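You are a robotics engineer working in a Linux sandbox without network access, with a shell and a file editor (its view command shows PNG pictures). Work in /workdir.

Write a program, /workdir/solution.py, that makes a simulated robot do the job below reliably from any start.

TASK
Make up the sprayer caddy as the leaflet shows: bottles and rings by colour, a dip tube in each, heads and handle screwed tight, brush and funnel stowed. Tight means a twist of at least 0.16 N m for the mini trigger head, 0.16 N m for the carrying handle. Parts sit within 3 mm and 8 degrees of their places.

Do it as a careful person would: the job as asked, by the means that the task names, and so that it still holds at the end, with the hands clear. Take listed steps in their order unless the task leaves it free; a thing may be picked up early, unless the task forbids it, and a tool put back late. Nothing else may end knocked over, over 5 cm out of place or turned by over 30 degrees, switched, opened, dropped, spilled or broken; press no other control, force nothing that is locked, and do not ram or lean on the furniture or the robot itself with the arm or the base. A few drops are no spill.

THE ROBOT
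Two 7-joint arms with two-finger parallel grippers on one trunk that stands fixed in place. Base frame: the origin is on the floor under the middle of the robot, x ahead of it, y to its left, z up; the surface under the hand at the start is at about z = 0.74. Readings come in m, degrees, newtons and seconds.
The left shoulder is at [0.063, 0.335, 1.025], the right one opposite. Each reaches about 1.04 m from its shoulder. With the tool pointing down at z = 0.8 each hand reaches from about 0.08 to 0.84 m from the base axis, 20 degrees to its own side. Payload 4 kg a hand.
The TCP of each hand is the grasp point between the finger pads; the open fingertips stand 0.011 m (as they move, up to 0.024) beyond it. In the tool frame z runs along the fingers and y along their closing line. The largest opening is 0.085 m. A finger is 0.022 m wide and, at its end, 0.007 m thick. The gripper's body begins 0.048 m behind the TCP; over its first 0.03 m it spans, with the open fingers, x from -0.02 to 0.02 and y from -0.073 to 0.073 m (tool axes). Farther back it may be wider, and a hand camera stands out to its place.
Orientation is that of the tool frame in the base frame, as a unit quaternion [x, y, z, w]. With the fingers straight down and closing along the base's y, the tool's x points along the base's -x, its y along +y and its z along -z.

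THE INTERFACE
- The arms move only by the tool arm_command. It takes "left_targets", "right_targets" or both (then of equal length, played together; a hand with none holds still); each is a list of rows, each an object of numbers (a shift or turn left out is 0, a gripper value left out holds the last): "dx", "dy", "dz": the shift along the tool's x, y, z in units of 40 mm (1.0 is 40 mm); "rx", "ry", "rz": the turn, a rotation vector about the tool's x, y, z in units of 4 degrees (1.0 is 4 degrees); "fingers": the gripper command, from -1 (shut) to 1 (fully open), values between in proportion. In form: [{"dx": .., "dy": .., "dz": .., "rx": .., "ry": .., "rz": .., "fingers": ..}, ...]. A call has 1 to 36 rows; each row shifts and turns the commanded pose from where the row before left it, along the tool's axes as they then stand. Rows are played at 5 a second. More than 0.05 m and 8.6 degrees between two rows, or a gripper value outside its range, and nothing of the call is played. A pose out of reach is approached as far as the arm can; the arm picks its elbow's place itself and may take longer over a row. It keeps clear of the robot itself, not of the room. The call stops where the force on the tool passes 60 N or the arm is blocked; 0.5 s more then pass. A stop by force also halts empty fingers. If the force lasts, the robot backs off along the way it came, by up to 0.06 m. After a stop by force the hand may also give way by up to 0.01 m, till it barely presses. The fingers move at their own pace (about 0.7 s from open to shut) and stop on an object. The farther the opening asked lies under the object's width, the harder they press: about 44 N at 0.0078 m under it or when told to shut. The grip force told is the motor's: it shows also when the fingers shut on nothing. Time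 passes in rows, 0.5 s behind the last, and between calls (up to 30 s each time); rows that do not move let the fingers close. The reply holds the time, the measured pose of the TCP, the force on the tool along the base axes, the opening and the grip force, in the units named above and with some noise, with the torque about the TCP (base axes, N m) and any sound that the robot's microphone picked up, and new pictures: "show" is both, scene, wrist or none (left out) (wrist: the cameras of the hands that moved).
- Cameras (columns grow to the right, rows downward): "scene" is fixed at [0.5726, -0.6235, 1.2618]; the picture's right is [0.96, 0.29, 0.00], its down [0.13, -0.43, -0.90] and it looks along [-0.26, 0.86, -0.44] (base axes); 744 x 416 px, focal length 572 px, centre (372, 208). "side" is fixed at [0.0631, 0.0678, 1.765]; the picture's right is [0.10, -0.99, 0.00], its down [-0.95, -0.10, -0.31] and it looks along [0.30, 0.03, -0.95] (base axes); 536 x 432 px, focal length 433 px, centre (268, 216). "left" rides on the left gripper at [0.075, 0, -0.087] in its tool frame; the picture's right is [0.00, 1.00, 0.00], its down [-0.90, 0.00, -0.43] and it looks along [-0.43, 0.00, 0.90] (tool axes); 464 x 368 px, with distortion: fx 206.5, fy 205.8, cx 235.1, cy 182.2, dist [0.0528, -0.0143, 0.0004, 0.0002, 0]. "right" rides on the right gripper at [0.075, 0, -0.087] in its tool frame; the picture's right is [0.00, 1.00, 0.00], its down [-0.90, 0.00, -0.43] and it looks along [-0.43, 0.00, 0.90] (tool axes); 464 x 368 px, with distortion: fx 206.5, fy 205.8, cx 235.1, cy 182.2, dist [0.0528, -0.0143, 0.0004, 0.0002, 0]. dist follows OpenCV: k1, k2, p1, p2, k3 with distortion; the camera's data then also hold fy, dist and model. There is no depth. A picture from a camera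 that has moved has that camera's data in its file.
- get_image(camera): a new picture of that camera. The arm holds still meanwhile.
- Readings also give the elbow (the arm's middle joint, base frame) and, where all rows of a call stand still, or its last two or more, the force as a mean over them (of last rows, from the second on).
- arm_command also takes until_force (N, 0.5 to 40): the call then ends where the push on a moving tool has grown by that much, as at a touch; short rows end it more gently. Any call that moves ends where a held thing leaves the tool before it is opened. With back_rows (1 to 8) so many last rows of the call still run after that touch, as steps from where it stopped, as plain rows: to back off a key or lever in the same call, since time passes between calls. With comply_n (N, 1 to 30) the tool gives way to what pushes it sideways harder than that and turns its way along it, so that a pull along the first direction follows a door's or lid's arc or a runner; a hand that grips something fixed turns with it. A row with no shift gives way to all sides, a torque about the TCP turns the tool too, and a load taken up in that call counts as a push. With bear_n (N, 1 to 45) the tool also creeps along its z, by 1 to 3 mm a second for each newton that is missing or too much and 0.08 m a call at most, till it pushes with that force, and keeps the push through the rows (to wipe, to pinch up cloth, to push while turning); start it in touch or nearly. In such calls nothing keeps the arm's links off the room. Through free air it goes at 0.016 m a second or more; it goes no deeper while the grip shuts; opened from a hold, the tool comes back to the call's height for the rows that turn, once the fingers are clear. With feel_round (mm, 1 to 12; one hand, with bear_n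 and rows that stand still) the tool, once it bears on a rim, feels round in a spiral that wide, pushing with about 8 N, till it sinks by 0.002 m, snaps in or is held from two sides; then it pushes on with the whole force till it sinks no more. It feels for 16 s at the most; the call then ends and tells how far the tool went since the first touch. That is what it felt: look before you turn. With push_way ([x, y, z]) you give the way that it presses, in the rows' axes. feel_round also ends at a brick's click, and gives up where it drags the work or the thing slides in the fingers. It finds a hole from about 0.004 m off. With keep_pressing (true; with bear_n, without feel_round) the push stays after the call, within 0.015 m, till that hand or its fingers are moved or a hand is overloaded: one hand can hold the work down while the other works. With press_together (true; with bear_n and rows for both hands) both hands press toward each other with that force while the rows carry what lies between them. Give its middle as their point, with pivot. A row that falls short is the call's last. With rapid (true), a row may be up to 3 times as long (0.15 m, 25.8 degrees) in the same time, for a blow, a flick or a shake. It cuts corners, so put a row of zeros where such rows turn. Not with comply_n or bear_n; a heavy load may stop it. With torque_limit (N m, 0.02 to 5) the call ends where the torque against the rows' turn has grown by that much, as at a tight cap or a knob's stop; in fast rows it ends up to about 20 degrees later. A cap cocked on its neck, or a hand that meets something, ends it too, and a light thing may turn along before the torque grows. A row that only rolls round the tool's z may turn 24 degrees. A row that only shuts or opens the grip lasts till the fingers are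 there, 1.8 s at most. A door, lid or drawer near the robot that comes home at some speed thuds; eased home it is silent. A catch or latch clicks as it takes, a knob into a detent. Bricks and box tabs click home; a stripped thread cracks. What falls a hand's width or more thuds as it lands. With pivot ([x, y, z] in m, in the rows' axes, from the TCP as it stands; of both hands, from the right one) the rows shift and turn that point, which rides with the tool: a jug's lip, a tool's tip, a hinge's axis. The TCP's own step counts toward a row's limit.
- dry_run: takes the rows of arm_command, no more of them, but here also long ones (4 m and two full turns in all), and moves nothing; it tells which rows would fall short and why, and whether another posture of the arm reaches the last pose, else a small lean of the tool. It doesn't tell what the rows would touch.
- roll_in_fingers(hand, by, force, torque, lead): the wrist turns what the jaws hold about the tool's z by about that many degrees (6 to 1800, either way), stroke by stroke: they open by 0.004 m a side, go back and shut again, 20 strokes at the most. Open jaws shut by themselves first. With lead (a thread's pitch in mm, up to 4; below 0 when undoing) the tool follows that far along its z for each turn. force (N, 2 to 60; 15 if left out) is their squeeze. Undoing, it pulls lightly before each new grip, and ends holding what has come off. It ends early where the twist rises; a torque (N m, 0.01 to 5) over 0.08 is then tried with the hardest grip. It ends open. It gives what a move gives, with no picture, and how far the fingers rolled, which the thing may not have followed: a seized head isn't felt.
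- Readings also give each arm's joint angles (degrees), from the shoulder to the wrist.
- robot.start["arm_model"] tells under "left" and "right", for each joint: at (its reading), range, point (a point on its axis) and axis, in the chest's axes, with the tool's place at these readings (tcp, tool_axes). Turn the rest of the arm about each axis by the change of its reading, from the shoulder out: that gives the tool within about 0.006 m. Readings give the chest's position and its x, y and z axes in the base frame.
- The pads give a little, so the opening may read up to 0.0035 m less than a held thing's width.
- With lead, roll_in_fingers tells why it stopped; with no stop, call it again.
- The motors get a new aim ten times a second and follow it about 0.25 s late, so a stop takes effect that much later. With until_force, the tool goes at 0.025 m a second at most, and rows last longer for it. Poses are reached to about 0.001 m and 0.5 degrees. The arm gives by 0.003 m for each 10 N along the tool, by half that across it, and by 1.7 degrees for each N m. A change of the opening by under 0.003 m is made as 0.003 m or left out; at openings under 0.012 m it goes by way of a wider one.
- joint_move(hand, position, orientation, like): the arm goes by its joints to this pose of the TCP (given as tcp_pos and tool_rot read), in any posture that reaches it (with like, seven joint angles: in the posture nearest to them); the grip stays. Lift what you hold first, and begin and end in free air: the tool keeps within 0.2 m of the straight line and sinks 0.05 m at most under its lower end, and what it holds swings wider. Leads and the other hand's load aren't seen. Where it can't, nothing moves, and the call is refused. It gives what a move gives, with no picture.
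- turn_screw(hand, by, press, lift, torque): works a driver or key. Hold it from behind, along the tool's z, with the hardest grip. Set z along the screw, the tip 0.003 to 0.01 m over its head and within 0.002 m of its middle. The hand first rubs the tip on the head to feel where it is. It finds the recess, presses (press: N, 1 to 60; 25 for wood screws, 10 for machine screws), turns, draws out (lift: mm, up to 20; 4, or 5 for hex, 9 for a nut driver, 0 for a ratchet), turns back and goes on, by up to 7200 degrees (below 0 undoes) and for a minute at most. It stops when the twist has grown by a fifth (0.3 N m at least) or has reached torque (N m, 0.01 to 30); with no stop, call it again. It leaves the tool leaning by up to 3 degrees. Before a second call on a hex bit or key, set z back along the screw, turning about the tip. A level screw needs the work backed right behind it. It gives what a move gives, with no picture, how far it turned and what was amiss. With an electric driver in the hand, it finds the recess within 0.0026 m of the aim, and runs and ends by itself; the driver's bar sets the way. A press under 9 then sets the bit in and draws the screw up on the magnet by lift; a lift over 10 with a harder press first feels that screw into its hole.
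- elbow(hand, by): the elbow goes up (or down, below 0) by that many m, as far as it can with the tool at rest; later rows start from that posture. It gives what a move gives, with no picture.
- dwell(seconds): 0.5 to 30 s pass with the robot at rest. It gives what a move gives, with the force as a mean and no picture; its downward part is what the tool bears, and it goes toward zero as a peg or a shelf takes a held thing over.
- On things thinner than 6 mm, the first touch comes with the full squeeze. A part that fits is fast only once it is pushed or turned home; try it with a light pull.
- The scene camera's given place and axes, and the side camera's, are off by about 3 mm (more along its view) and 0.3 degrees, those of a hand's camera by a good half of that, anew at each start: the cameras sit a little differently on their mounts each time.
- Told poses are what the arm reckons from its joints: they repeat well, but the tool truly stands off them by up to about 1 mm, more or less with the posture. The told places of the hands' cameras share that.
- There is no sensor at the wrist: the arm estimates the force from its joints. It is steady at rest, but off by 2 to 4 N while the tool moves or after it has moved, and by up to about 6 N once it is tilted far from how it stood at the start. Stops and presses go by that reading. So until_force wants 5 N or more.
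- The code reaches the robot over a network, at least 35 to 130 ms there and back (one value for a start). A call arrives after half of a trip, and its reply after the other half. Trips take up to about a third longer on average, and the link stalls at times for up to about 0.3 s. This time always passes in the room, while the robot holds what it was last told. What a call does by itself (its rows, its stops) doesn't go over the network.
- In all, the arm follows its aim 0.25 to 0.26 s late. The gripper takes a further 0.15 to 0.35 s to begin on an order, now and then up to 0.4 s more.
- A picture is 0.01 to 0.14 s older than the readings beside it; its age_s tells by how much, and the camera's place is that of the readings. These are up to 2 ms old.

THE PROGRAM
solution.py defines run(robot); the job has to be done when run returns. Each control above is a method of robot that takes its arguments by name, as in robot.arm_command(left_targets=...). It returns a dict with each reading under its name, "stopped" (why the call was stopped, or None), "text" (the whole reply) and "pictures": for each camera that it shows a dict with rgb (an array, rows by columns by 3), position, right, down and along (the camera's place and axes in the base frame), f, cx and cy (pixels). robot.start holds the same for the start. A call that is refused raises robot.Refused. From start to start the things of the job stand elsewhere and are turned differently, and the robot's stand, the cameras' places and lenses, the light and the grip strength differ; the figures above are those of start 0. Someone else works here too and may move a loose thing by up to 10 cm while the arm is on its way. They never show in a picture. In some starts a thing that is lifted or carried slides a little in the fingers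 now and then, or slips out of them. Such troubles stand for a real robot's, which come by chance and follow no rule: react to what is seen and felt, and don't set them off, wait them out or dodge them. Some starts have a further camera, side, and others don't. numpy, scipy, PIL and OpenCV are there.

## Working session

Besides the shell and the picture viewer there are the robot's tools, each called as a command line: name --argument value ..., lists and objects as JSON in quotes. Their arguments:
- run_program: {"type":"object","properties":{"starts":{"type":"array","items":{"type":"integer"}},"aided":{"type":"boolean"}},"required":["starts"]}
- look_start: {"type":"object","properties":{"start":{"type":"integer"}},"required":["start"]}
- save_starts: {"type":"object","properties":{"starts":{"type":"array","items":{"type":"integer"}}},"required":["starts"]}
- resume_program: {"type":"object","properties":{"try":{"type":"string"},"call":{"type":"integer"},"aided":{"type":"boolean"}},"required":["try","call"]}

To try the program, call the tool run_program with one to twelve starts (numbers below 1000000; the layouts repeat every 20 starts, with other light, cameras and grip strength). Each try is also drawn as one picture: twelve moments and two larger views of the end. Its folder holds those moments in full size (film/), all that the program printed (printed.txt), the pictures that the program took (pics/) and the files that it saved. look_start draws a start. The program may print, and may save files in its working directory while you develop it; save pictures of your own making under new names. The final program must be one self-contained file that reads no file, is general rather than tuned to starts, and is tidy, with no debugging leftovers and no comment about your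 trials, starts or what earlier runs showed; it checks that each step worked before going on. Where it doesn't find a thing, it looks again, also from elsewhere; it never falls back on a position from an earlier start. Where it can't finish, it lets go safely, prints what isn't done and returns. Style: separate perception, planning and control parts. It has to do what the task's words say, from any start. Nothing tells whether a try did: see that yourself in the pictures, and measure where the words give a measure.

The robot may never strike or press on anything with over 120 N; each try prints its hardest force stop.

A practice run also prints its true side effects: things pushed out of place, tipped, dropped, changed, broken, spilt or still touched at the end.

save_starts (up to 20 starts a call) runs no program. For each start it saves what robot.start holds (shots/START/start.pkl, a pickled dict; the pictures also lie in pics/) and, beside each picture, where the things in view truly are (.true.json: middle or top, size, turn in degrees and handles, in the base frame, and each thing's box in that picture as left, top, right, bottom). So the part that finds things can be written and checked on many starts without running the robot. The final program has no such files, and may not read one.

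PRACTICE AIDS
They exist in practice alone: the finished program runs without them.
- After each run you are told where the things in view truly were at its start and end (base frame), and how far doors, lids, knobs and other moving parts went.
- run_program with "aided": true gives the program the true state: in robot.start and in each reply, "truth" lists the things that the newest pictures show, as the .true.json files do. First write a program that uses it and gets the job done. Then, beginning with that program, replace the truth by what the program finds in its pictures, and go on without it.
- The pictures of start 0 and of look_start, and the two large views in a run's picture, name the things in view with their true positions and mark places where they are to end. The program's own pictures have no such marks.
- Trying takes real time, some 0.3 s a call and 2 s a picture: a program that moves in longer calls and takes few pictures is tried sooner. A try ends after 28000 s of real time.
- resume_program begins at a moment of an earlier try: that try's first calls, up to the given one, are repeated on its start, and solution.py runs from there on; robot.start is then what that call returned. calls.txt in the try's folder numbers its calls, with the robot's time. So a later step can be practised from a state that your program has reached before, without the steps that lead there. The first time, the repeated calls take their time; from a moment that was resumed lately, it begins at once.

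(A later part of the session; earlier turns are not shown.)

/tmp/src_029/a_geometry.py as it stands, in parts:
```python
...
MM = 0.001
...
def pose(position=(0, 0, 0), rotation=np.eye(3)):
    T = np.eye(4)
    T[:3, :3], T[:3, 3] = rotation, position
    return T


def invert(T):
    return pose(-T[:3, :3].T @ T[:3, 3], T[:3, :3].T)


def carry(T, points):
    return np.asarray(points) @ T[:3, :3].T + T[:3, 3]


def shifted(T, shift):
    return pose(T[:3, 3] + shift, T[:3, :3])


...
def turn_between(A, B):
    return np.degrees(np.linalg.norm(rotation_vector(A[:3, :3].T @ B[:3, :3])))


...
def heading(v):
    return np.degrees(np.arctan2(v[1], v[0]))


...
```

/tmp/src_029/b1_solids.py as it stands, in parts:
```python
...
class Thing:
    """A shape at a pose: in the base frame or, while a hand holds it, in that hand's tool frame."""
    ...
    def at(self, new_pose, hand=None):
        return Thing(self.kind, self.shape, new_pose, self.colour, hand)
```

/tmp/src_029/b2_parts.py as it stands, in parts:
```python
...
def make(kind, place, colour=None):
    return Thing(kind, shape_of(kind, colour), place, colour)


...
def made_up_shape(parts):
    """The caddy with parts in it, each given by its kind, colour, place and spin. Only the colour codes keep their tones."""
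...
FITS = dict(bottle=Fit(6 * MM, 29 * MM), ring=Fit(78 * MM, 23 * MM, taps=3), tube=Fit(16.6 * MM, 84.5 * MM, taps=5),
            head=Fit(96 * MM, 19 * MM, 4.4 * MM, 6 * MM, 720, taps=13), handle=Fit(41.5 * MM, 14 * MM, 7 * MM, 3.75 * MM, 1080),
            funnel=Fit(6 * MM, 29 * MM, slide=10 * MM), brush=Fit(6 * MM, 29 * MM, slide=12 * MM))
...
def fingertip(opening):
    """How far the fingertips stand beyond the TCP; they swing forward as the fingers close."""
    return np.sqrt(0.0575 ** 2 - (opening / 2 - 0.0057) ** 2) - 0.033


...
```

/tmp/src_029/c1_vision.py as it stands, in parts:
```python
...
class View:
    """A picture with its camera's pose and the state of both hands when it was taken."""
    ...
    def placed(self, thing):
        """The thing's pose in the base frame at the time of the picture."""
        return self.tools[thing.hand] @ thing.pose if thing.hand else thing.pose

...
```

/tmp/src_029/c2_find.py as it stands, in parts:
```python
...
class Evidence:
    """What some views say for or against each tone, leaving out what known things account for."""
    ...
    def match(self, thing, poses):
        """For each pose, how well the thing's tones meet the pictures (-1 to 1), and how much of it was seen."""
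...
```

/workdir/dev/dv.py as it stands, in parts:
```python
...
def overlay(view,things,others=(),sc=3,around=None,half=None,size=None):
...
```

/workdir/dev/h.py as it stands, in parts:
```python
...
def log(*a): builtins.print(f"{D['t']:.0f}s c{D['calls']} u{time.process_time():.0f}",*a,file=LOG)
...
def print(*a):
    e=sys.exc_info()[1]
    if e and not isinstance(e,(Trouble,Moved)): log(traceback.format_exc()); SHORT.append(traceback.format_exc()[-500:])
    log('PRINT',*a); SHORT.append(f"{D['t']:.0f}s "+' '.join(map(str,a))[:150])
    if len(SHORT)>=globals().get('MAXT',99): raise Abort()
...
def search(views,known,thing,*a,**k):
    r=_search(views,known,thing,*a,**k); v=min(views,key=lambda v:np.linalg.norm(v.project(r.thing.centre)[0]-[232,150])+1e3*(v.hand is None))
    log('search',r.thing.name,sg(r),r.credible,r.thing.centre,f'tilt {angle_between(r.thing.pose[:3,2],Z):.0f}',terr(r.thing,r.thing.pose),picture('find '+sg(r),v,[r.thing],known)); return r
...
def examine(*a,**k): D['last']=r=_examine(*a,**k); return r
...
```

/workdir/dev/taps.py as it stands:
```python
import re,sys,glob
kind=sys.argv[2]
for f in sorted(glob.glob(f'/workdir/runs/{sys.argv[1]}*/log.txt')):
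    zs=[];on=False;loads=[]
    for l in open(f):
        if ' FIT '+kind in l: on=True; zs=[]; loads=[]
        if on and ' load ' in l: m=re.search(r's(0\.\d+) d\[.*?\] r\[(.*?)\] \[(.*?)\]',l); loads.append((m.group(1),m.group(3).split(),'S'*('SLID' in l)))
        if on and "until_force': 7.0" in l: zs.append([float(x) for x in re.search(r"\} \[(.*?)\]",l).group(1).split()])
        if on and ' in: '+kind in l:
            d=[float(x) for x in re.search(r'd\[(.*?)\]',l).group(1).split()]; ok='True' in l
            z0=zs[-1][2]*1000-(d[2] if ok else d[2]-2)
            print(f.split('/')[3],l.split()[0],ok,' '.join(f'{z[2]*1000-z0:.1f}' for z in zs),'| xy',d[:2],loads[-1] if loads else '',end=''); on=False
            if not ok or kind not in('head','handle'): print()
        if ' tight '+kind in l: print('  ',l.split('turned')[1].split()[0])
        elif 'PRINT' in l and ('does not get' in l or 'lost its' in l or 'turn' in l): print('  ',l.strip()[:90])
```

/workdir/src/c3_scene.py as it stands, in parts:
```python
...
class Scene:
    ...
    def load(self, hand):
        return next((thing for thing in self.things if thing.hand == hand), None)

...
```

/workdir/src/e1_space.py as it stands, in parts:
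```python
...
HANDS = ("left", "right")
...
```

```bash
cd /workdir && python3 dev/taps.py 030 head; cat dev/dv.py; cat src/b2_parts.py
```

```text
030_start23 687s True 5.8 5.8 7.3 0.8 | xy [-1.3, 0.3] ('0.82', ['1.7', '-0.5', '51.'], '')   746
030_start23 827s True 5.8 5.9 7.5 0.7 | xy [-0.7, 0.5] ('0.75', ['-0.', '-0.7', '53.8'], '')   753
030_start23 958s True 1.1 | xy [0.1, 0.5] ('0.79', ['-1.', '1.4', '53.4'], '')   745
030_start23 1114s True 0.1 | xy [0.4, -0.0] ('0.67', ['0.5', '-0.4', '53.1'], '')   753
030_start26 630s True 1.4 | xy [0.3, -0.0] ('0.81', ['-2.3', '-0.5', '52.9'], 'S')   749
030_start26 794s True 0.8 | xy [-0.1, -0.7] ('0.69', ['0.9', '-0.8', '51.2'], '')   717
030_start26 916s True 0.8 | xy [0.6, -0.1] ('0.73', ['1.5', '-0.5', '53.'], '')   720
030_start26 1068s True 1.0 | xy [0.6, -0.3] ('0.72', ['-0.8', '-1.3', '52.4'], '')   743
030_start30 707s True 6.7 1.6 | xy [-0.6, 0.2] ('0.78', ['-3.5', '-0.4', '54.3'], '')   725
030_start30 930s False 28.3 28.4 28.7 28.3 28.4 28.4 28.3 28.1 28.8 28.5 28.6 28.3 28.5 | xy [1.5, 0.6] ('0.63', ['3.', '-0.5', '57.1'], 'S')
030_start30 997s False 26.8 27.0 26.6 27.0 26.6 26.8 26.8 25.0 27.9 26.8 27.3 26.8 27.1 | xy [1.9, -1.2] ('0.61', ['2.4', '0.1', '57.5'], '')
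030_start30 1064s True 6.2 6.8 5.3 0.2 | xy [-1.0, -0.1] ('0.60', ['-0.7', '0.2', '53.'], '')   745
030_start30 1280s True 6.7 1.3 | xy [-1.0, 0.3] ('0.76', ['1.7', '-1.3', '51.8'], '')   745
030_start30 1501s True 0.5 | xy [-0.4, 0.0] ('0.63', ['4.6', '0.7', '52.9'], '')   741
030_start31 637s True 1.6 | xy [-0.8, 0.0] ('0.87', ['-0.3', '0.6', '52.6'], '')   745
030_start31 787s True 0.8 | xy [-0.0, 0.0] ('0.82', ['-2.1', '0.3', '52.4'], '')   717
030_start31 955s True 1.1 | xy [-0.6, -0.3] ('0.79', ['-2.7', '0.3', '51.'], '')   721
030_start31 1085s True 5.1 5.2 7.0 6.7 5.3 0.3 | xy [-0.3, 0.8] ('0.71', ['0.4', '0.', '53.9'], 'S')   724
030_start32 668s True 1.4 | xy [0.2, -0.3] ('0.79', ['1.7', '0.7', '53.4'], '')   745
030_start32 852s True 4.7 4.4 | xy [0.1, 0.5] ('0.76', ['-0.1', '0.4', '55.2'], 'S')   839
030_start32 1113s True 7.3 7.2 2.1 | xy [0.4, -0.8] ('0.82', ['-4.3', '0.3', '55.'], '')   745
030_start32 1386s False 39.5 39.4 39.6 39.5 39.6 39.6 39.6 39.3 39.5 39.3 39.6 39.5 39.5 | xy [1.5, -0.2] ('0.56', ['7.4', '0.4', '55.'], '')
030_start32 1461s False 27.2 27.2 27.5 27.4 27.1 27.3 27.0 26.7 27.4 26.8 27.5 27.2 27.3 | xy [1.0, 1.4] ('0.67', ['3.1', '-0.2', '54.7'], 'S')
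030_start32 1571s True 5.1 5.4 5.2 5.3 5.3 5.4 7.0 7.0 5.1 7.0 6.4 7.0 0.2 | xy [-0.7, -1.6] ('0.69', ['-0.3', '0.1', '52.9'], '')   745
030_start33 641s True 2.6 | xy [0.5, 0.2] ('0.76', ['-1.9', '0.3', '52.4'], '')   757
030_start33 810s False 25.6 26.0 25.4 27.6 25.5 25.9 26.2 26.0 27.9 28.0 27.6 27.8 27.7 | xy [1.1, 1.1] ('0.69', ['0.3', '-1.2', '53.4'], '')
030_start33 868s True 5.5 6.1 7.7 6.1 7.6 6.1 7.6 7.8 6.2 7.8 7.8 7.9 0.9 | xy [2.1, 0.5] ('0.72', ['0.5', '-1.1', '53.3'], '')   749
030_start33 1090s True 4.4 | xy [0.6, 0.7] ('0.70', ['0.2', '-1.4', '50.6'], '')   765
030_start33 1306s True 6.6 6.2 1.4 | xy [-0.1, -1.0] ('0.85', ['1.7', '0.', '53.'], '')   753
030_start34 694s True 1.0 | xy [0.9, 0.4] ('0.82', ['4.1', '-1.1', '51.3'], '')   749
030_start34 900s False 30.7 30.5 30.5 30.7 30.8 30.7 30.6 30.7 30.7 30.4 31.0 30.6 30.6 | xy [1.2, 0.0] ('0.72', ['-0.5', '-0.5', '59.9'], '')
030_start34 966s False 25.5 25.7 27.2 25.6 27.4 27.3 27.5 27.4 27.3 27.2 27.4 27.3 27.2 | xy [1.8, -1.7] ('0.69', ['-4.4', '0.4', '62.1'], '')
030_start34 1069s False 29.7 29.9 30.0 29.8 29.8 29.9 29.8 29.9 29.8 28.1 28.1 29.6 29.7 | xy [-1.9, -1.6] ('0.76', ['2.3', '-0.2', '53.1'], 'S')
030_start34 1138s False 27.3 29.2 28.8 29.2 27.3 27.8 28.6 28.9 29.2 28.8 28.9 29.0 29.0 | xy [-2.4, -1.2] ('0.71', ['0.2', '-0.3', '53.9'], '')
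030_start34 1251s False 42.6 30.4 31.0 30.5 30.8 31.0 30.6 30.4 31.3 30.5 31.1 30.5 31.1 | xy [0.5, -1.3] ('0.70', ['6.8', '-0.8', '50.'], '')
030_start34 1319s False 27.3 27.2 25.5 25.6 27.2 25.5 27.4 27.5 27.4 27.3 27.3 27.3 27.4 | xy [0.7, -1.6] ('0.77', ['-0.2', '1.1', '52.2'], '')
030_start34 1404s True 6.2 6.6 4.8 6.4 4.7 4.9 4.9 6.5 6.5 -0.4 | xy [0.0, 1.2] ('0.71', ['-0.', '0.6', '54.'], '')   749
030_start34 1577s True 0.8 | xy [0.4, 0.3] ('0.80', ['1.3', '-1.', '53.2'], 'S')   745
030_start34 1750s True 0.5 | xy [0.0, 0.0] ('0.76', ['-0.1', '1.1', '53.6'], 'S')   749
030_start35 673s True 0.7 | xy [0.3, -0.6] ('0.69', ['-2.1', '-1.5', '53.9'], 'S')   717
030_start35 837s True 4.4 4.2 | xy [0.0, 0.9] ('0.73', ['1.4', '-1.4', '52.4'], 'S')   758
030_start35 1020s True 6.5 5.6 5.7 0.3 | xy [-0.6, -0.5] ('0.76', ['2.8', '1.5', '50.9'], 'S')   717
030_start35 1159s True 4.2 | xy [0.3, -0.7] ('0.68', ['1.2', '-1.7', '50.4'], 'S')   741
030_start36 627s True 6.1 1.0 | xy [-0.9, 0.3] ('0.71', ['-0.5', '-0.2', '53.5'], '')   749
030_start36 785s True 8.6 2.0 | xy [-0.6, 0.9] ('0.69', ['1.2', '1.1', '54.1'], '')   749
030_start36 965s True 6.6 6.8 1.3 | xy [0.4, -1.3] ('0.82', ['0.8', '1.4', '53.8'], 'S')   716
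030_start36 1118s True 7.2 7.2 0.4 | xy [0.1, -0.8] ('0.65', ['0.4', '1.5', '53.6'], '')   742
030_start37 687s True 1.3 | xy [0.3, 0.0] ('0.79', ['2.1', '0.2', '50.7'], '')   721
030_start37 841s True -0.5 | xy [0.2, -0.6] ('0.80', ['0.8', '1.6', '54.7'], 'S')   753
030_start37 982s True 4.9 4.9 -0.2 | xy [-0.9, -0.1] ('0.72', ['0.4', '0.2', '54.5'], 'S')   739
030_start37 1150s True 0.2 | xy [0.2, -0.1] ('0.71', ['0.2', '1.3', '54.2'], '')   716
"""development helpers for perception"""
import os; os.environ["OMP_NUM_THREADS"]=os.environ["OPENBLAS_NUM_THREADS"]="1"
import sys,pickle,glob,time,os
sys.path.insert(0,'/workdir/dev')
for f in [f[9:] for f in sorted(glob.glob('/workdir/src/*.py'))]: exec(compile(open('/workdir/'+f).read(),'/workdir/'+f,'exec'))
from mont import montage
np.set_printoptions(precision=3,suppress=True,linewidth=170)
def load(r):
    if isinstance(r,int): r=f"01{6+r//10}_start{r}/"[:-1]; return pickle.load(open(f"/workdir/runs/{r}/log.pkl","rb"))
    return pickle.load(open(sorted(glob.glob(f"/workdir/runs/{r}*/log.pkl"))[0],"rb"))
def mkview(p,mount=None):
    st=p['state']; tools={h:pose(st[h+'_tcp_pos'],Rotation.from_quat(st[h+'_tool_rot']).as_matrix()) for h in('left','right')}
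    return View(p,np.eye(4) if mount is None else mount,p['cam'] if p['cam'] in tools else None,tools,{h:st[h+'_opening'] for h in tools})
def overlay(view,things,others=(),sc=3,around=None,half=None,size=None):
    im=cv2.resize(view.rgb,None,fx=sc,fy=sc,interpolation=cv2.INTER_CUBIC); allp=[]
    for t in things:
        _,px,_,_,_=visible_edges(view,t,list(things)+list(others),step=1.5); allp.append(px)
        for u in px: cv2.circle(im,tuple(np.round(((u+.5)*sc-.5)*16).astype(int)),10,(255,0,255),-1,cv2.LINE_AA,4)
    if around is not None:
        c,d=view.project(np.array(around)); r=half*view.focal[0]/d*sc; c=(c+.5)*sc-.5; k=size/(2*r)
        im=cv2.warpAffine(im,np.array([[k,0,size/2-k*c[0]],[0,k,size/2-k*c[1]]]),(size,size),flags=cv2.INTER_AREA if k<1 else cv2.INTER_LINEAR)
    return im
def closeup(view,thing,others=(),size=300,pad=1.15):
    c=carry(view.placed(thing),thing.shape.centre); half=thing.shape.radius*pad
    d=view.project(c)[1]; sc=max(1,min(8,int(np.ceil(size/(2*half*view.focal[0]/max(d,.02))))))
    return overlay(view,[thing],others,sc,c,half,size)
def truths(L):
    T={}
    for p in L:
        t=p['start'].get('truth') if p['tag']=='start' else p.get('truth')
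        t=(t['things'] if isinstance(t,dict) else t) or []
        for k in t: T[(k['name'],tuple(k['centre']))]=k
    return list(T.values())
def calib(views):
    h=views[0].hand
    th=Thing('fingers',pads_shape(views[0].openings[h]),np.eye(4),hand=h)
    u=Unknown(th,2.0,0.02,pivot=[0.075,0,-0.087]); fit_edges([u],views,blurs=(4,3,2,1.3,.9,.7))
    C=invert(views[0].tools[h])@views[0].pose
    return invert(C)@invert(th.pose)@C,u
def true_things(L):
    out=[]
    for k in truths(L):
        n=k['name']; c=n.split()[0]
        if k['tilt']>3: continue
        T=pose([*k['centre'][:2],k['foot_top_z'][0]],turn(Z,k['yaw']))
        if 'caddy' in n: out.append(Thing('caddy',SH('caddy'),T))
        elif 'bottle' in n: out.append(Thing('bottle',SH('bottle',c),T,c))
        elif 'ring' in n: out.append(Thing('ring',SH('ring',c),T,c))
        elif 'tube' in n: out.append(Thing('tube',SH('tube'),T))
        elif 'brush' in n: out.append(Thing('brush',SH('brush'),T))
        elif 'funnel' in n: out.append(Thing('funnel',SH('funnel'),T))
    return out
@lru_cache(maxsize=None)
def SH(k,*a): return shape_of(k,*a)
def st(L,c):
    S=L[0]['start']
    if c not in S['pictures']: return None
    p=dict(S['pictures'][c]); p['cam']=c; p['state']=S; return mkview(p)
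def survey_views(s,idx=(1,2,3,4,5,6,12,13),fixed=True):
    L=load(s); M={'left':calib([mkview(L[i]) for i in (3,5)])[0],'right':calib([mkview(L[i]) for i in (4,12)])[0]}
    V=[mkview(L[i],M[L[i]['cam']]) for i in idx]
    return L,V,[v for v in (st(L,'scene'),st(L,'side')) if v],M
POCKETS = dict(green=(50, -50), yellow=(-50, -50), red=(50, 50), blue=(-50, 50))     # in the caddy, mm
BRUSH_HOLE, FUNNEL_HOLE = (0, 66), (0, -64)
PEGS = (-94.5, -31.5, 31.5, 94.5)                                                     # along the peg board, mm
RACK_PLACES = dict(funnel=[(0, 0, 8)], brush=[(50, 0, 8)], tube=[(x, 0, 10) for x in (90, 126, 162, 198)])


def disc(radius, height, tone=None, at=(0, 0)):
    return Solid(lathe((radius, height - 0.1), (radius, height + 0.1)) + [*at, 0], tone)


def caddy_shape(_):
    top = (34.8, 35.0)
    marks = [disc(6.4, 34.9, "dark", BRUSH_HOLE), disc(5, 34.9, "dark", FUNNEL_HOLE)]
    for colour, (x, y) in POCKETS.items():
        marks += [Solid(box((x - 21.7, x + 21.7), (y - 21.7, y + 21.7), top), "dark"),
                  Solid(box(np.sign(x) * np.array([75, 84.1]), (y - 20, y + 20), top), colour),
                  Solid(box((x - 20, x + 20), np.sign(y) * np.array([75, 84.1]), top), colour)]
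    return Shape([Solid(slab(88, 88, 12, 0, 34.9)), Solid(lathe((3.8, 35), (3.8, 53.5), sides=12))], marks, 9)


def bottle_shape(colour):
    body = np.vstack([slab(19.5, 19.5, 4.5, 0), slab(21, 21, 5, 1.5, 72), lathe((15.3, 77.6))])
    return Shape([Solid(body, "milky"), Solid(lathe((9.7, 77.6), (9.7, 101)), "milky")],
                 [Solid(slab(21.15, 21.15, 5, 35, 66), colour), disc(7.5, 101)], 8)


def ring_shape(colour):
    return Shape([Solid(lathe((16, 0), (16, 9), sides=32), colour)], [disc(10.8, 0), disc(10.8, 9)], 3.5)


def tube_shape(_):
    return Shape([Solid(lathe((6, 86), (5.8, 97), (5, 98)), "white"), Solid(lathe((9.6, 84.9), (9.6, 86.3)), "white"),
                  Solid(lathe((6.1, 72), (6.5, 77), (6.5, 84.9)), "white"),
                  Solid(lathe((2.1, 10), (2.1, 72), sides=12), "white"),
                  Solid(lathe((2.6, 0), (4.1, 3), (4.1, 10), sides=16), "blue")], spacing=3.5)


def brush_shape(_):
    return Shape([Solid(lathe((5.9, 0), (5.9, 64)), "teal"), Solid(lathe((7.5, 64), (7.5, 100)))],
                 [disc(7.3, 100, "white")], 4.5)


def funnel_shape(_):
    return Shape([Solid(lathe((4.2, 0), (4.3, 32.4), sides=16), "orange"),
                  Solid(lathe((4.3, 32.4), (22, 54.7), (22, 64), sides=32), "orange")], [disc(20.6, 64, "orange")])


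def head_shape(_):
    """The collar's opening is at the origin; the nozzle points along x."""
    body = mirrored((-10.4, 6.5, 28.6), (-12.3, 6.5, 36.8), (-5.3, 6.5, 43.1), (24.5, 6.1, 41.5), (24.5, 6.1, 36.4),
                    (11.5, 6.5, 30))
    nozzle = lathe((5.2, 25), (5.2, 33.5), (4.2, 34.5), sides=16)[:, ::-1] + [0, 0, 38.6]
    trigger = mirrored((17.7, 4.6, 28.2), (24.1, 4.6, 31.5), (30, 4.6, 9.3), (26.4, 4.6, 9.3))
    seam = [disc(13, 13), disc(12.15, 14)]      # both sides of the dark gap over the collar
    return Shape([Solid(lathe((13.8, 0), (13.8, 12.5), (13.3, 13)), "white"), Solid(lathe((12.1, 13), (12.1, 25.5)), "white"),
                  Solid(rounded(body, 2.7), "white"), Solid(nozzle, "black"), Solid(trigger, "black")],
                 [disc(10.5, 0), *seam], 4.5)


def handle_shape(_):
    """The foot is at the origin; the bar lies along x."""
    return Shape([Solid(lathe((19, 0), (19, 5), sides=32), "black"), Solid(lathe((9.5, 5), (7, 30)), "black"),
                  Solid(lathe((7, 30), (7, 134)), "black"),
                  Solid(rounded(box((-27.8, 27.8), (-3.9, 3.9), (137, 145.8)), 4.2), "black")], [disc(4.5, 0)], 6)


def rack_shape(_):
    wide = (-25, 25)
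    blocks = [box((-26.5, 222), (-35, 35), (0, 8)), box((-26.5, 69.5), wide, (8, 30.5)),
              box((69.5, 222), wide, (85, 94.6)), box((69.5, 77), wide, (8, 85)), box((214.5, 222), wide, (8, 85))]
    return Shape([Solid(block, "wood") for block in blocks], spacing=14)


def board_shape(_):
    pegs = [Solid(lathe((8.7, 10), (8.7, 20), sides=16) + [x, 0, 0], "wood") for x in PEGS]
    return Shape([Solid(box((-119.5, 119.5), (-25, 25), (0, 10)), "wood")] + pegs, spacing=10)


def leaflet_shape(_):
    """The middle of the lower edge is at the origin; the card leans back along x."""
    def patch(corners, proud, tone):
        flat = np.array([(depth, across, up) for across, up in corners for depth in (-proud, 2)], float)
        return Solid(flat @ turn(Y, 27).T + [0, 0, 2], tone)

    prints = [[(-94, 12), (-163, 12), (-163, 81), (-94, 81)], [(39, 28), (18, 84), (-8, 86), (-33, 50), (-12, 12)],
              [(169, 205), (143, 244), (88, 231), (114, 186)]]
    return Shape([patch(itertools.product((-200, 200), (0, 298)), 0, "pale")],
                 [patch(corners, 0.2, "print") for corners in prints], 20)


def neighbours_shape(_):
    """Room that is left to the next work place, in the rack's frame."""
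    return Shape([Solid(box((60, 450), (-300, -70), (0, 125))), Solid(box((330, 600), (-500, -170), (0, 300)))])


def unseen_shape(_):
    """Room that is kept clear of until the table has been looked at."""
    return Shape([Solid(box((200, 700), (-500, 700), (0, 125))), Solid(box((700, 1000), (-500, 700), (0, 300)))])


@dataclass(frozen=True)
class Kind:
    build: callable
    turns: int          # how many turns about its z axis leave it looking the same; 0 for a round thing
    ups: tuple          # its own directions that point up in the ways it comes to rest
    steady: int = 1     # how many of these, from the first on, are fit for setting it down


KINDS = dict(
    unseen=Kind(unseen_shape, 1, (Z,)),
    neighbours=Kind(neighbours_shape, 1, (Z,)),
    caddy=Kind(caddy_shape, 1, (Z,)),
    rack=Kind(rack_shape, 1, (Z,)),
    board=Kind(board_shape, 2, (Z,)),
    leaflet=Kind(leaflet_shape, 1, (Z,)),
    bottle=Kind(bottle_shape, 4, (Z, X), 2),
    ring=Kind(ring_shape, 0, (Z,)),
    tube=Kind(tube_shape, 0, (unit([1, 0, 0.07]),)),
    brush=Kind(brush_shape, 0, (unit([1, 0, 0.025]), Z, -Z)),
    funnel=Kind(funnel_shape, 0, (unit([1, 0, 0.32]), -Z, Z, unit([1, 0, 0.8]), unit([1, 0, 2])), 2),
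    handle=Kind(handle_shape, 2, (Z, unit([0, 1, -0.08])), 2),
    head=Kind(head_shape, 1, (Z, unit([0, 1, -0.1]), unit([0, -1, -0.1]), *spread_directions(28)), 3))


@lru_cache(maxsize=None)
def shape_of(kind, colour=None):
    return KINDS[kind].build(colour)


def make(kind, place, colour=None):
    return Thing(kind, shape_of(kind, colour), place, colour)


@lru_cache(maxsize=1)
def made_up_shape(parts):
    """The caddy with parts in it, each given by its kind, colour, place and spin. Only the colour codes keep their tones."""
    solids, marks = [], []
    for kind, colour, place, spin in (("caddy", None, (0, 0, 0), 0), *parts):
        shape = shape_of(kind, colour)
        for face in shape.faces:
            corners = carry(pose(place, turn(Z, spin)), face.corners) / MM
            (solids if face in shape.solids else marks).append(Solid(corners, face.tone if colour or kind == "caddy" else None))
    return Shape(solids, marks, 9)


@dataclass(frozen=True)
class Fit:
    """How a kind of part goes into its place."""
    height: float           # of its origin over that of the bottle or caddy, when it has been set in
    depth: float            # how far it goes in from the mouth
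    slack: float = 6 * MM   # nothing can hold it up this near to the end of that way
    thread: float = 0.0     # how much farther a thread draws it down
    winding: float = 0.0    # and the angle that this takes
    slide: float = 0.0      # the last of the way, which it slides by itself where a hand has no room
    taps: int = 7           # how often it may be tried at the mouth before its seat in the fingers is in doubt


ON_BOTTLE = ("ring", "tube", "head")
FITS = dict(bottle=Fit(6 * MM, 29 * MM), ring=Fit(78 * MM, 23 * MM, taps=3), tube=Fit(16.6 * MM, 84.5 * MM, taps=5),
            head=Fit(96 * MM, 19 * MM, 4.4 * MM, 6 * MM, 720, taps=13), handle=Fit(41.5 * MM, 14 * MM, 7 * MM, 3.75 * MM, 1080),
            funnel=Fit(6 * MM, 29 * MM, slide=10 * MM), brush=Fit(6 * MM, 29 * MM, slide=12 * MM))


@dataclass(eq=False)
class Slot:
    """A place in the made-up caddy."""
    kind: str
    pocket: str = None
    part: Thing = None      # what has been put there
    spin: float = 0.0       # the part's turn against the caddy
    wound: float = 0.0      # how far it has been turned along its thread
    done: bool = False
    failures: float = 0.0

    @property
    def fit(self):
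        return FITS[self.kind]

    @property
    def colour(self):
        return self.pocket if self.kind in ("bottle", "ring") else None

    @property
    def height(self):
        return self.fit.height + FITS["bottle"].height * (self.kind in ON_BOTTLE)

    @property
    def to_go(self):
        """The turn that is left to the end of the thread."""
        return self.fit.winding - self.wound

    @property
    def sunk(self):
        """How far the thread has drawn the part down."""
        return self.fit.thread and self.fit.thread * min(1.0, round(self.wound / self.fit.winding, 1))

    @property
    def spot(self):
        return np.array(POCKETS.get(self.pocket) or dict(brush=BRUSH_HOLE, funnel=FUNNEL_HOLE).get(self.kind, (0, 0))) * MM

    @property
    def name(self):
        return f"{self.kind} at the {self.pocket} pocket" if self.pocket else self.kind


# The hand, in its tool frame.

WIDEST = 0.085
CAMERA = pose([0.075, 0, -0.0874], turn(Y, -25.45) @ turn(Z, 90))


def fingertip(opening):
    """How far the fingertips stand beyond the TCP; they swing forward as the fingers close."""
    return np.sqrt(0.0575 ** 2 - (opening / 2 - 0.0057) ** 2) - 0.033


@lru_cache(maxsize=8)
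def pads_shape(opening):
    """The finger ends as the hand's own camera sees them."""
    tip, inner = fingertip(opening) / MM, opening / MM / 2 + 0.8
    arc = [(6.2 + 5.2 * np.cos(a), tip - 5.2 + 5.2 * np.sin(a)) for a in np.radians([0, 30, 60, 90])]
    outline = [(side * x, z) for side in (1, -1) for x, z in [(11.4, tip - 37.8)] + arc]
    rubber, plate = (np.array([(x, inner + y, z) for x, z in outline for y in ys]) for ys in ((0, 0.9), (0.9, 6)))
    back = np.array([(x, inner + y, tip - z) for x in (-8.2, 8.2) for y, z in ((6, 7), (12.1, 11), (12.1, 37.8), (6, 37.8))])
    return Shape([Solid(points * [1, side, 1], tone) for side in (1, -1)
                  for points, tone in ((rubber, "dark"), (plate, None), (back, "dark"))])


@lru_cache(maxsize=24)
def hand_shape(opening, whole=True):
    """Fingers, links and palm; the whole hand also has the camera, its fittings, the wrist and a margin round the links."""
    tip, inner = fingertip(opening) / MM, opening / MM / 2
    crank = 0.8 * (1 - opening / WIDEST)
    knee = (30.6 + 31.5 * np.cos(crank) + 4.1 * np.sin(crank), -83.5 + 31.5 * np.sin(crank) - 4.1 * np.cos(crank))

    def link(start, end, radius, half):
        return np.vstack([lathe((radius, -half), (radius, half), sides=8)[:, [2, 0, 1]] + [0, *joint]
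                          for joint in (start, end)])

    knuckle, heel = (inner + 8, tip - 44.5), (inner + 25.5, tip - 51)
    finger = [box((-11, 11), (inner, inner + 7.2), (tip - 37.5, tip)),
              np.vstack([box((-8, 8), [inner + 7.2], (tip - 44, tip - 6.5)), box((-8, 8), [inner + 13], (tip - 44, tip - 11))]),
              link(knuckle, heel, 7, 13.5), link(heel, knee, *((9, 13.5) if whole else (7, 7))),
              link((30.6, -83.5), knee, *((10, 13.5) if whole else (8, 8))),
              link((13.2, -77.5), knuckle, 6, 19.5)]
    blocks = [points * [1, side, 1] for points in finger for side in (1, -1)]
    blocks.append(np.vstack([box((-18, 18), (-20, 20), [-48]), box((-30, 30), (-42, 42), (-75, -100))]))
    if whole:
        blocks += [lathe((41, -100), (47, -160), (47, -290), sides=12), box((-57, -30), (-16, 16), (-83, -127)),
                   mirrored((66, 14, -92), (84, 14, -83), (98, 14, -110), (81, 14, -121), (40, 8, -125)),
                   box((40, 92), (-46, 46), (-150, -185))]
    return Shape([Solid(points, "black") for points in blocks])
```

```bash
cd /workdir && cat > dev/w1.py <<'EOF'
"""collects, for each head/handle round of run 030, the last hand view, the witness view and the taps"""
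from cp import *
import re
out=[]
for d in sorted(glob.glob('/workdir/runs/030*')):
    rounds=[];cur=None;loads=[]
    for l in open(d+'/log.txt'):
        if ' FIT ' in l: cur=dict(run=d.split('/')[-1],slot=l.split('FIT ')[1].split(' left')[0].split(' right')[0],loads=[],zs=[],aims=[])
        if cur is None: continue
        if ' load ' in l: cur['loads'].append(int(re.search(r' v(\d+)',l).group(1))); cur['line']=l.strip()
        if ' witness ' in l: cur['wit']=int(re.search(r' v(\d+)',l).group(1)); cur['t']=l.split()[0]
        if "until_force': 7.0" in l and 'wit' in cur: cur['zs'].append([float(x) for x in re.search(r"\} \[(.*?)\]",l).group(1).split()])
        if ' in: ' in l:
            if 'wit' in cur:
                cur['d']=[float(x) for x in re.search(r'd\[(.*?)\]',l).group(1).split()]; cur['ok']='True' in l
                cur['seat']=[float(x) for x in re.search(r'seat \[(.*?)\]',l).group(1).split()]; rounds.append(cur)
            cur=None
    want={r['wit'] for r in rounds}|{v for r in rounds for v in r['loads']}
    f=open(d+'/views.pkl','rb'); raw={}
    while True:
        try: e=pickle.load(f)
        except EOFError: break
        if e[0] in want: raw[e[0]]=e
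    for r in rounds: r['raw']={k:raw[k] for k in r['loads']+[r['wit']]}
    out+=rounds
pickle.dump(out,open('/workdir/dev/wit.pkl','wb')); print(len(out))
EOF
python3 dev/w1.py
cat > dev/wl.py <<'EOF'
from cp import *
R=pickle.load(open('/workdir/dev/wit.pkl','rb'))
def mk(e):
    i,cam,pic,png,mount,tools,openings,col,things=e
    v=View(dict(pic,rgb=cv2.imdecode(png,1)),mount,cam if cam in HANDS else None,tools,openings,col); v.things=[make(k,P,c).at(P,h) for k,P,c,h in things]; v.index=i; return v
EOF
cat > dev/w2.py <<'EOF'
from wl import *
ims=[]
for r in [r for r in R if 'start34' in r['run'] and 'head' in r['slot']][:8]:
    w=mk(r['raw'][r['wit']]); h=mk(r['raw'][r['loads'][-1]]); part=next(t for t in w.things if t.hand)
    c=carry(w.placed(part),[0,0,0.0])
    ims.append(overlay(w,[part],w.things,8,c,0.07,380)); ims.append(overlay(h,[part],w.things,3,carry(h.placed(part),[0,0,0.01]),0.05,380))
    print(r['t'],r['ok'],r['slot'])
im=np.vstack([np.hstack(ims[k:k+4]) for k in range(0,16,4)]); cv2.imwrite('/workdir/v/m.png',im[...,::-1])
EOF
python3 dev/w2.py
```

```text
60
688s True head at the green pocket
847s False head at the yellow pocket
913s False head at the yellow pocket
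1014s False head at the red pocket
1083s False head at the red pocket
1198s False head at the blue pocket
1265s False head at the blue pocket
1365s True head at the yellow pocket
```

View /workdir/v/m.png

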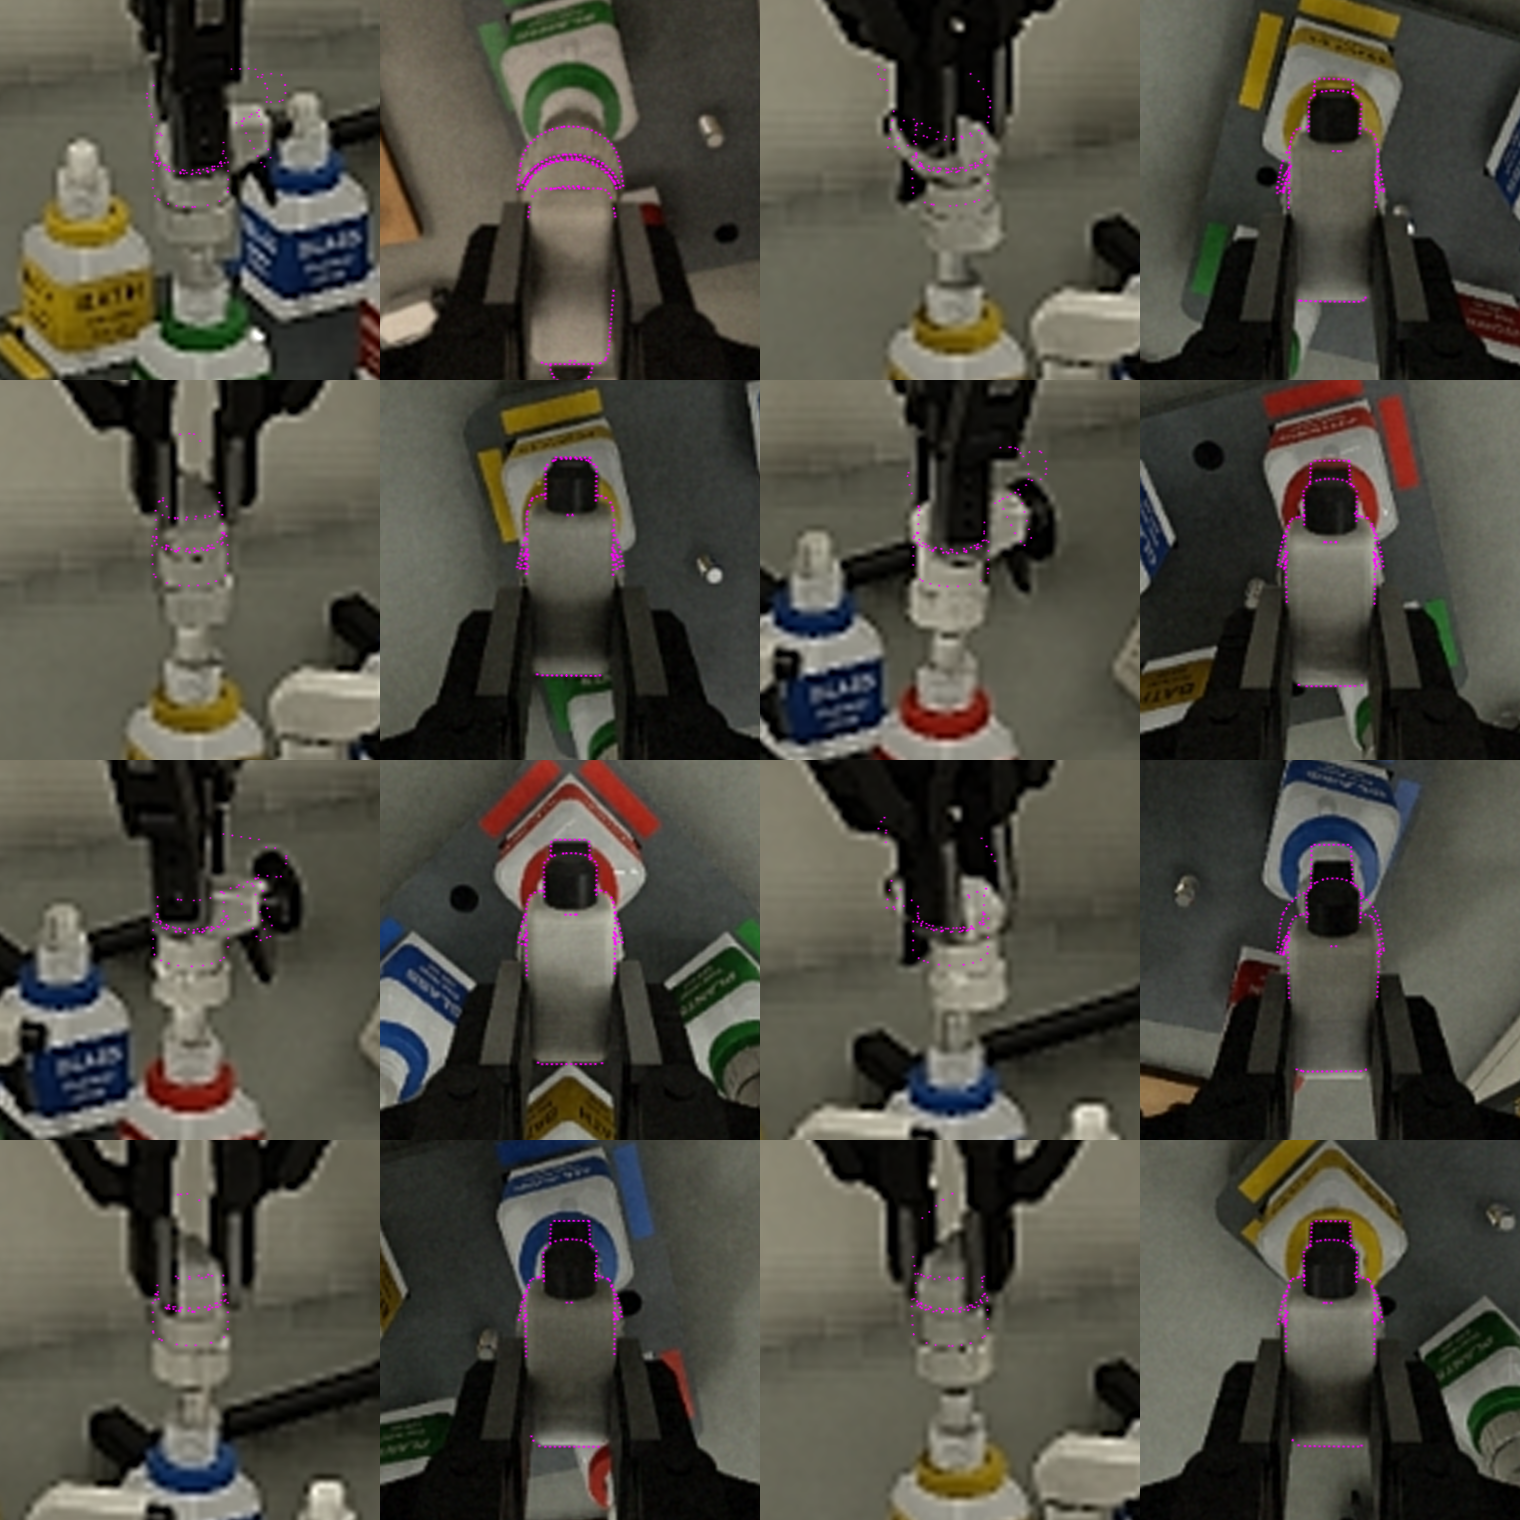

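```bash
cd /workdir && cat > dev/w3.py <<'EOF'
from wl import *
def align(w,things):
    """shift the fixed view so that the caddy with its parts meets it"""
    cad=next(t for t in things if t.kind=='caddy')
    inside=[t for t in things if not t.hand and t is not cad and t.kind in FITS and np.abs(carry(invert(cad.pose),t.pose[:3,3])[:2]).max()<0.08]
    parts=[]
    for t in inside:
        L=invert(cad.pose)@t.pose; parts.append((t.kind,t.colour,tuple(L[:3,3]),heading(L[:3,0])))
    whole=Thing('caddy',made_up_shape(tuple(parts)),cad.pose.copy()); others=[t for t in things if t is not cad and t not in inside]
    ev=Evidence([w],others)
    right,down=w.pose[:3,0],w.pose[:3,1]
    starts=np.array([shifted(cad.pose,(a*right+b*down)*MM) for a in range(-18,19,3) for b in range(-18,19,3)])
    T=starts[np.argmax(ev.match(whole,starts)[0])]
    s=examine(ev,whole.at(T),4,0.3,blurs=(2,1.3,.9,.7))
    w.pose=cad.pose@invert(s.thing.pose)@w.pose
    return s,s.thing.pose[:3,3]-cad.pose[:3,3]
if __name__=='__main__':
  ims=[];rows=[]
  for r in R:
    if 'head' not in r['slot']: continue
    w=mk(r['raw'][r['wit']]); h=mk(r['raw'][r['loads'][-1]]); things=w.things; part=next(t for t in things if t.hand)
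    s,sh=align(w,things)
    others=[t for t in things if t is not part]; ev=Evidence([h,w],others); pinch=(fingertip(h.openings[part.hand])-5*MM)*Z
    f=examine(ev,part.at(part.pose,part.hand),(4,0.5,4),(0.7,5,1),pinch,(3,2,1.3,.9,.7))
    tool=w.tools[part.hand]; d=(tool@f.thing.pose)[:3,3]-(tool@part.pose)[:3,3]
    z0=r['zs'][-1][2]*1000-(r['d'][2] if r['ok'] else r['d'][2]-2); taps=[z[2]*1000-z0-(0 if r['ok'] else 19) for z in r['zs']]
    nose=part.pose[0,0]
    print(r['run'][4:],r['t'],'nose%+.0f'%nose,f'al {s.support:.2f}',(sh*1000).round(1),f'| fit {f.support:.2f} d',(d*1000).round(1),f'rot {turn_between(f.thing.pose,part.pose):.1f}','| touch',r['ok'],len(taps),f'first {taps[0]:.1f} last {taps[-1]:.1f} xy',r['d'][:2])
    ims.append(overlay(w,[f.thing]+[t for t in others if t.kind in('ring','tube')],things,6,carry(w.placed(part),[0,0,0.0]),0.06,250))
  while len(ims)%6: ims.append(ims[0]*0)
  for n in (0,1): cv2.imwrite(f'/workdir/v/m{n}.png',np.vstack([np.hstack(ims[k:k+6]) for k in range(30*n,min(len(ims),30*n+30),6)])[...,::-1])
EOF
python3 dev/w3.py
```

```text
start23 671s nose-1 al 0.71 [-3.6  3.3 -0.1] | fit 0.79 d [-0.1  0.1  0. ] rot 0.4 | touch True 4 first 5.8 last 0.8 xy [-1.3, 0.3]
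start23 810s nose+1 al 0.69 [-3.3  3.8 -0.3] | fit 0.77 d [ 0.1 -0.3 -0.5] rot 0.2 | touch True 4 first 5.8 last 0.7 xy [-0.7, 0.5]
start23 952s nose-1 al 0.70 [-4.4  2.6 -0.9] | fit 0.78 d [-0.1  0.   0.1] rot 0.2 | touch True 1 first 1.1 last 1.1 xy [0.1, 0.5]
start23 1108s nose+1 al 0.73 [-2.8  4.9 -1. ] | fit 0.76 d [-0.1  0.3  0.4] rot 0.4 | touch True 1 first 0.1 last 0.1 xy [0.4, -0.0]
start26 624s nose-1 al 0.67 [-3.8 -6.1 -1.9] | fit 0.78 d [-0.2 -0.3 -0.4] rot 1.0 | touch True 1 first 1.4 last 1.4 xy [0.3, -0.0]
start26 788s nose+1 al 0.74 [-5.1 -9.5 -0.1] | fit 0.71 d [-0.1 -0.6 -0.9] rot 0.4 | touch True 1 first 0.8 last 0.8 xy [-0.1, -0.7]
start26 910s nose-1 al 0.70 [-2.  -7.6 -1.2] | fit 0.75 d [-0.1 -0.1 -0.2] rot 0.2 | touch True 1 first 0.8 last 0.8 xy [0.6, -0.1]
start26 1062s nose+1 al 0.72 [-4.  -5.5 -2.1] | fit 0.76 d [-0.1  0.3 -0.1] rot 0.7 | touch True 1 first 1.0 last 1.0 xy [0.6, -0.3]
start30 696s nose-1 al 0.70 [ 1.7  6.  -3. ] | fit 0.78 d [ 0.8 -0.1 -0.9] rot 1.7 | touch True 2 first 6.7 last 1.6 xy [-0.6, 0.2]
start30 876s nose+1 al 0.72 [-0.8  3.9 -2.2] | fit 0.71 d [ 3.2 -4.1  1.4] rot 7.2 | touch False 13 first 9.3 last 9.5 xy [1.5, 0.6]
start30 942s nose+1 al 0.72 [ 0.2  4.4 -2.5] | fit 0.70 d [ 0.6 -4.9  1.4] rot 6.6 | touch False 13 first 7.8 last 8.1 xy [1.9, -1.2]
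start30 1046s nose+1 al 0.71 [ 0.2  4.8 -2.5] | fit 0.67 d [-0.3  0.4  0.3] rot 0.9 | touch True 4 first 6.2 last 0.2 xy [-1.0, -0.1]
start30 1269s nose-1 al 0.74 [ 0.9  5.6 -2.3] | fit 0.75 d [ 0.8 -0.4 -0.7] rot 2.0 | touch True 2 first 6.7 last 1.3 xy [-1.0, 0.3]
start30 1495s nose+1 al 0.73 [ 0.9  5.  -3.4] | fit 0.69 d [0. 0. 0.] rot 0.1 | touch True 1 first 0.5 last 0.5 xy [-0.4, 0.0]
start31 631s nose-1 al 0.72 [-1.2 -3.  -2.9] | fit 0.82 d [-0.  -0.2 -0.3] rot 0.2 | touch True 1 first 1.6 last 1.6 xy [-0.8, 0.0]
start31 781s nose+1 al 0.74 [-2.  -4.4 -2.3] | fit 0.79 d [ 0.1 -0.1 -0.4] rot 0.3 | touch True 1 first 0.8 last 0.8 xy [-0.0, 0.0]
start31 950s nose+1 al 0.74 [-2.  -4.9 -2.1] | fit 0.77 d [-0.  -0.2 -0.4] rot 0.3 | touch True 1 first 1.1 last 1.1 xy [-0.6, -0.3]
start31 1061s nose+1 al 0.72 [-1.7 -5.2 -2.2] | fit 0.77 d [ 0.3 -0.1  0.1] rot 0.2 | touch True 6 first 5.1 last 0.3 xy [-0.3, 0.8]
start32 663s nose-1 al 0.76 [-0.1 -4.1 -0.5] | fit 0.74 d [-0.2 -0.2 -0.3] rot 0.4 | touch True 1 first 1.4 last 1.4 xy [0.2, -0.3]
start32 842s nose+1 al 0.75 [-0.7 -3.7 -0.5] | fit 0.79 d [-0.1  0.2  0.5] rot 0.3 | touch True 2 first 4.7 last 4.4 xy [0.1, 0.5]
start32 1100s nose-1 al 0.73 [-0.5  0.2 -2.4] | fit 0.80 d [ 0.2 -0.  -1.1] rot 0.9 | touch True 3 first 7.3 last 2.1 xy [0.4, -0.8]
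start32 1331s nose+1 al 0.76 [-0.4 -0.4 -2. ] | fit 0.79 d [ 4.6 -6.2  3. ] rot 10.7 | touch False 13 first 20.5 last 20.5 xy [1.5, -0.2]
start32 1406s nose+1 al 0.77 [-0.4 -0.8 -1.8] | fit 0.70 d [ 3.2 -0.2  1.5] rot 5.0 | touch False 13 first 8.2 last 8.3 xy [1.0, 1.4]
start32 1520s nose-1 al 0.75 [-0.7 -0.9 -2.1] | fit 0.74 d [0.4 0.3 0.9] rot 0.5 | touch True 13 first 5.1 last 0.2 xy [-0.7, -1.6]
start33 635s nose+1 al 0.74 [ 2.7 -1.9  8.3] | fit 0.78 d [0.1 0.6 2.8] rot 0.6 | touch True 1 first 2.6 last 2.6 xy [0.5, 0.2]
start33 760s nose-1 al 0.73 [ 5.3 -0.1  7.3] | fit 0.72 d [ 0.  -0.1 -0.5] rot 0.7 | touch False 13 first 6.6 last 8.7 xy [1.1, 1.1]
start33 820s nose-1 al 0.71 [5.9 0.1 7. ] | fit 0.73 d [-0.1 -0.1 -0.3] rot 0.6 | touch True 13 first 5.5 last 0.9 xy [2.1, 0.5]
start33 1084s nose+1 al 0.73 [5.3 0.3 7. ] | fit 0.70 d [-0.5  0.   0.9] rot 0.7 | touch True 1 first 4.4 last 4.4 xy [0.6, 0.7]
start33 1294s nose-1 al 0.74 [4.1 0.9 6.5] | fit 0.86 d [-0.1  0.  -0.2] rot 0.7 | touch True 3 first 6.6 last 1.4 xy [-0.1, -1.0]
start34 688s nose-1 al 0.75 [  0.3  -6.8 -12.9] | fit 0.82 d [-0.4  0.   0.3] rot 0.6 | touch True 1 first 1.0 last 1.0 xy [0.9, 0.4]
start34 847s nose+1 al 0.77 [ -1.3  -6.5 -13. ] | fit 0.75 d [ 2.1 -4.2 -2.5] rot 5.4 | touch False 13 first 11.7 last 11.6 xy [1.2, 0.0]
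start34 913s nose+1 al 0.77 [ -0.8  -6.7 -13. ] | fit 0.70 d [-0.2 -0.2 -0.7] rot 0.3 | touch False 13 first 6.5 last 8.2 xy [1.8, -1.7]
start34 1014s nose+1 al 0.75 [ -0.1  -6.6 -13.8] | fit 0.74 d [-3.4  0.8 -1.8] rot 3.7 | touch False 13 first 10.7 last 10.7 xy [-1.9, -1.6]
start34 1083s nose+1 al 0.76 [ -0.2  -6.5 -14. ] | fit 0.77 d [-0.7  0.7 -1.2] rot 1.0 | touch False 13 first 8.3 last 10.0 xy [-2.4, -1.2]
start34 1198s nose+1 al 0.76 [ -0.6  -5.1 -13.9] | fit 0.79 d [ 3.3 -7.  -1.2] rot 7.7 | touch False 13 first 23.6 last 12.1 xy [0.5, -1.3]
start34 1265s nose+1 al 0.76 [ -0.3  -4.6 -14.5] | fit 0.80 d [ 0.  -0.2 -0.3] rot 0.1 | touch False 13 first 8.3 last 8.4 xy [0.7, -1.6]
start34 1365s nose+1 al 0.78 [ -0.1  -5.7 -13.7] | fit 0.76 d [0.2 0.2 0.5] rot 0.1 | touch True 10 first 6.2 last -0.4 xy [0.0, 1.2]
start34 1569s nose-1 al 0.78 [  0.1  -6.6 -12.9] | fit 0.79 d [ 0.1  0.1 -0.2] rot 0.7 | touch True 1 first 0.8 last 0.8 xy [0.4, 0.3]
start34 1744s nose+1 al 0.79 [ -0.5  -6.1 -13.6] | fit 0.79 d [ 0.1 -0.  -0.3] rot 0.5 | touch True 1 first 0.5 last 0.5 xy [0.0, 0.0]
start35 666s nose-1 al 0.64 [ 6.  -6.1  1.3] | fit 0.68 d [-0.4 -0.3 -0.1] rot 1.5 | touch True 1 first 0.7 last 0.7 xy [0.3, -0.6]
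start35 828s nose+1 al 0.66 [ 6.5 -4.7  0.7] | fit 0.74 d [-0.2  0.6  1. ] rot 0.6 | touch True 2 first 4.4 last 4.2 xy [0.0, 0.9]
start35 1003s nose-1 al 0.68 [ 3.5 -4.1  0.3] | fit 0.75 d [ 0.2 -0.1 -0.3] rot 0.1 | touch True 4 first 6.5 last 0.3 xy [-0.6, -0.5]
start35 1154s nose+1 al 0.70 [ 6.7 -2.5 -0. ] | fit 0.69 d [-0.1  0.3  0.5] rot 0.1 | touch True 1 first 4.2 last 4.2 xy [0.3, -0.7]
start36 618s nose-1 al 0.73 [ 1.2  1.2 -3.3] | fit 0.72 d [-0.1  0.1  0.1] rot 0.1 | touch True 2 first 6.1 last 1.0 xy [-0.9, 0.3]
start36 776s nose+1 al 0.76 [ 1.9 -1.2 -3.9] | fit 0.77 d [ 0.5 -0.4 -0.8] rot 0.5 | touch True 2 first 8.6 last 2.0 xy [-0.6, 0.9]
start36 951s nose-1 al 0.74 [ 1.3 -1.9 -3.3] | fit 0.80 d [-0.  -0.3 -0.3] rot 0.4 | touch True 3 first 6.6 last 1.3 xy [0.4, -1.3]
start36 1106s nose+1 al 0.75 [ 1.4 -1.5 -3.4] | fit 0.75 d [0.3 0.2 0.1] rot 0.4 | touch True 3 first 7.2 last 0.4 xy [0.1, -0.8]
start37 681s nose-1 al 0.70 [ 1.2 -7.2  0. ] | fit 0.79 d [-0.8  0.   0.5] rot 1.7 | touch True 1 first 1.3 last 1.3 xy [0.3, 0.0]
start37 833s nose+1 al 0.71 [ 1.6 -9.   0.3] | fit 0.73 d [-0.2  0.4  0.8] rot 0.1 | touch True 1 first -0.5 last -0.5 xy [0.2, -0.6]
start37 967s nose+1 al 0.75 [ 1.1 -8.4  0.8] | fit 0.74 d [0.  0.  0.1] rot 0.2 | touch True 3 first 4.9 last -0.2 xy [-0.9, -0.1]
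start37 1144s nose+1 al 0.74 [ 1.9 -7.2 -0.4] | fit 0.75 d [0.1 0.3 0.1] rot 0.3 | touch True 1 first 0.2 last 0.2 xy [0.2, -0.1]
```

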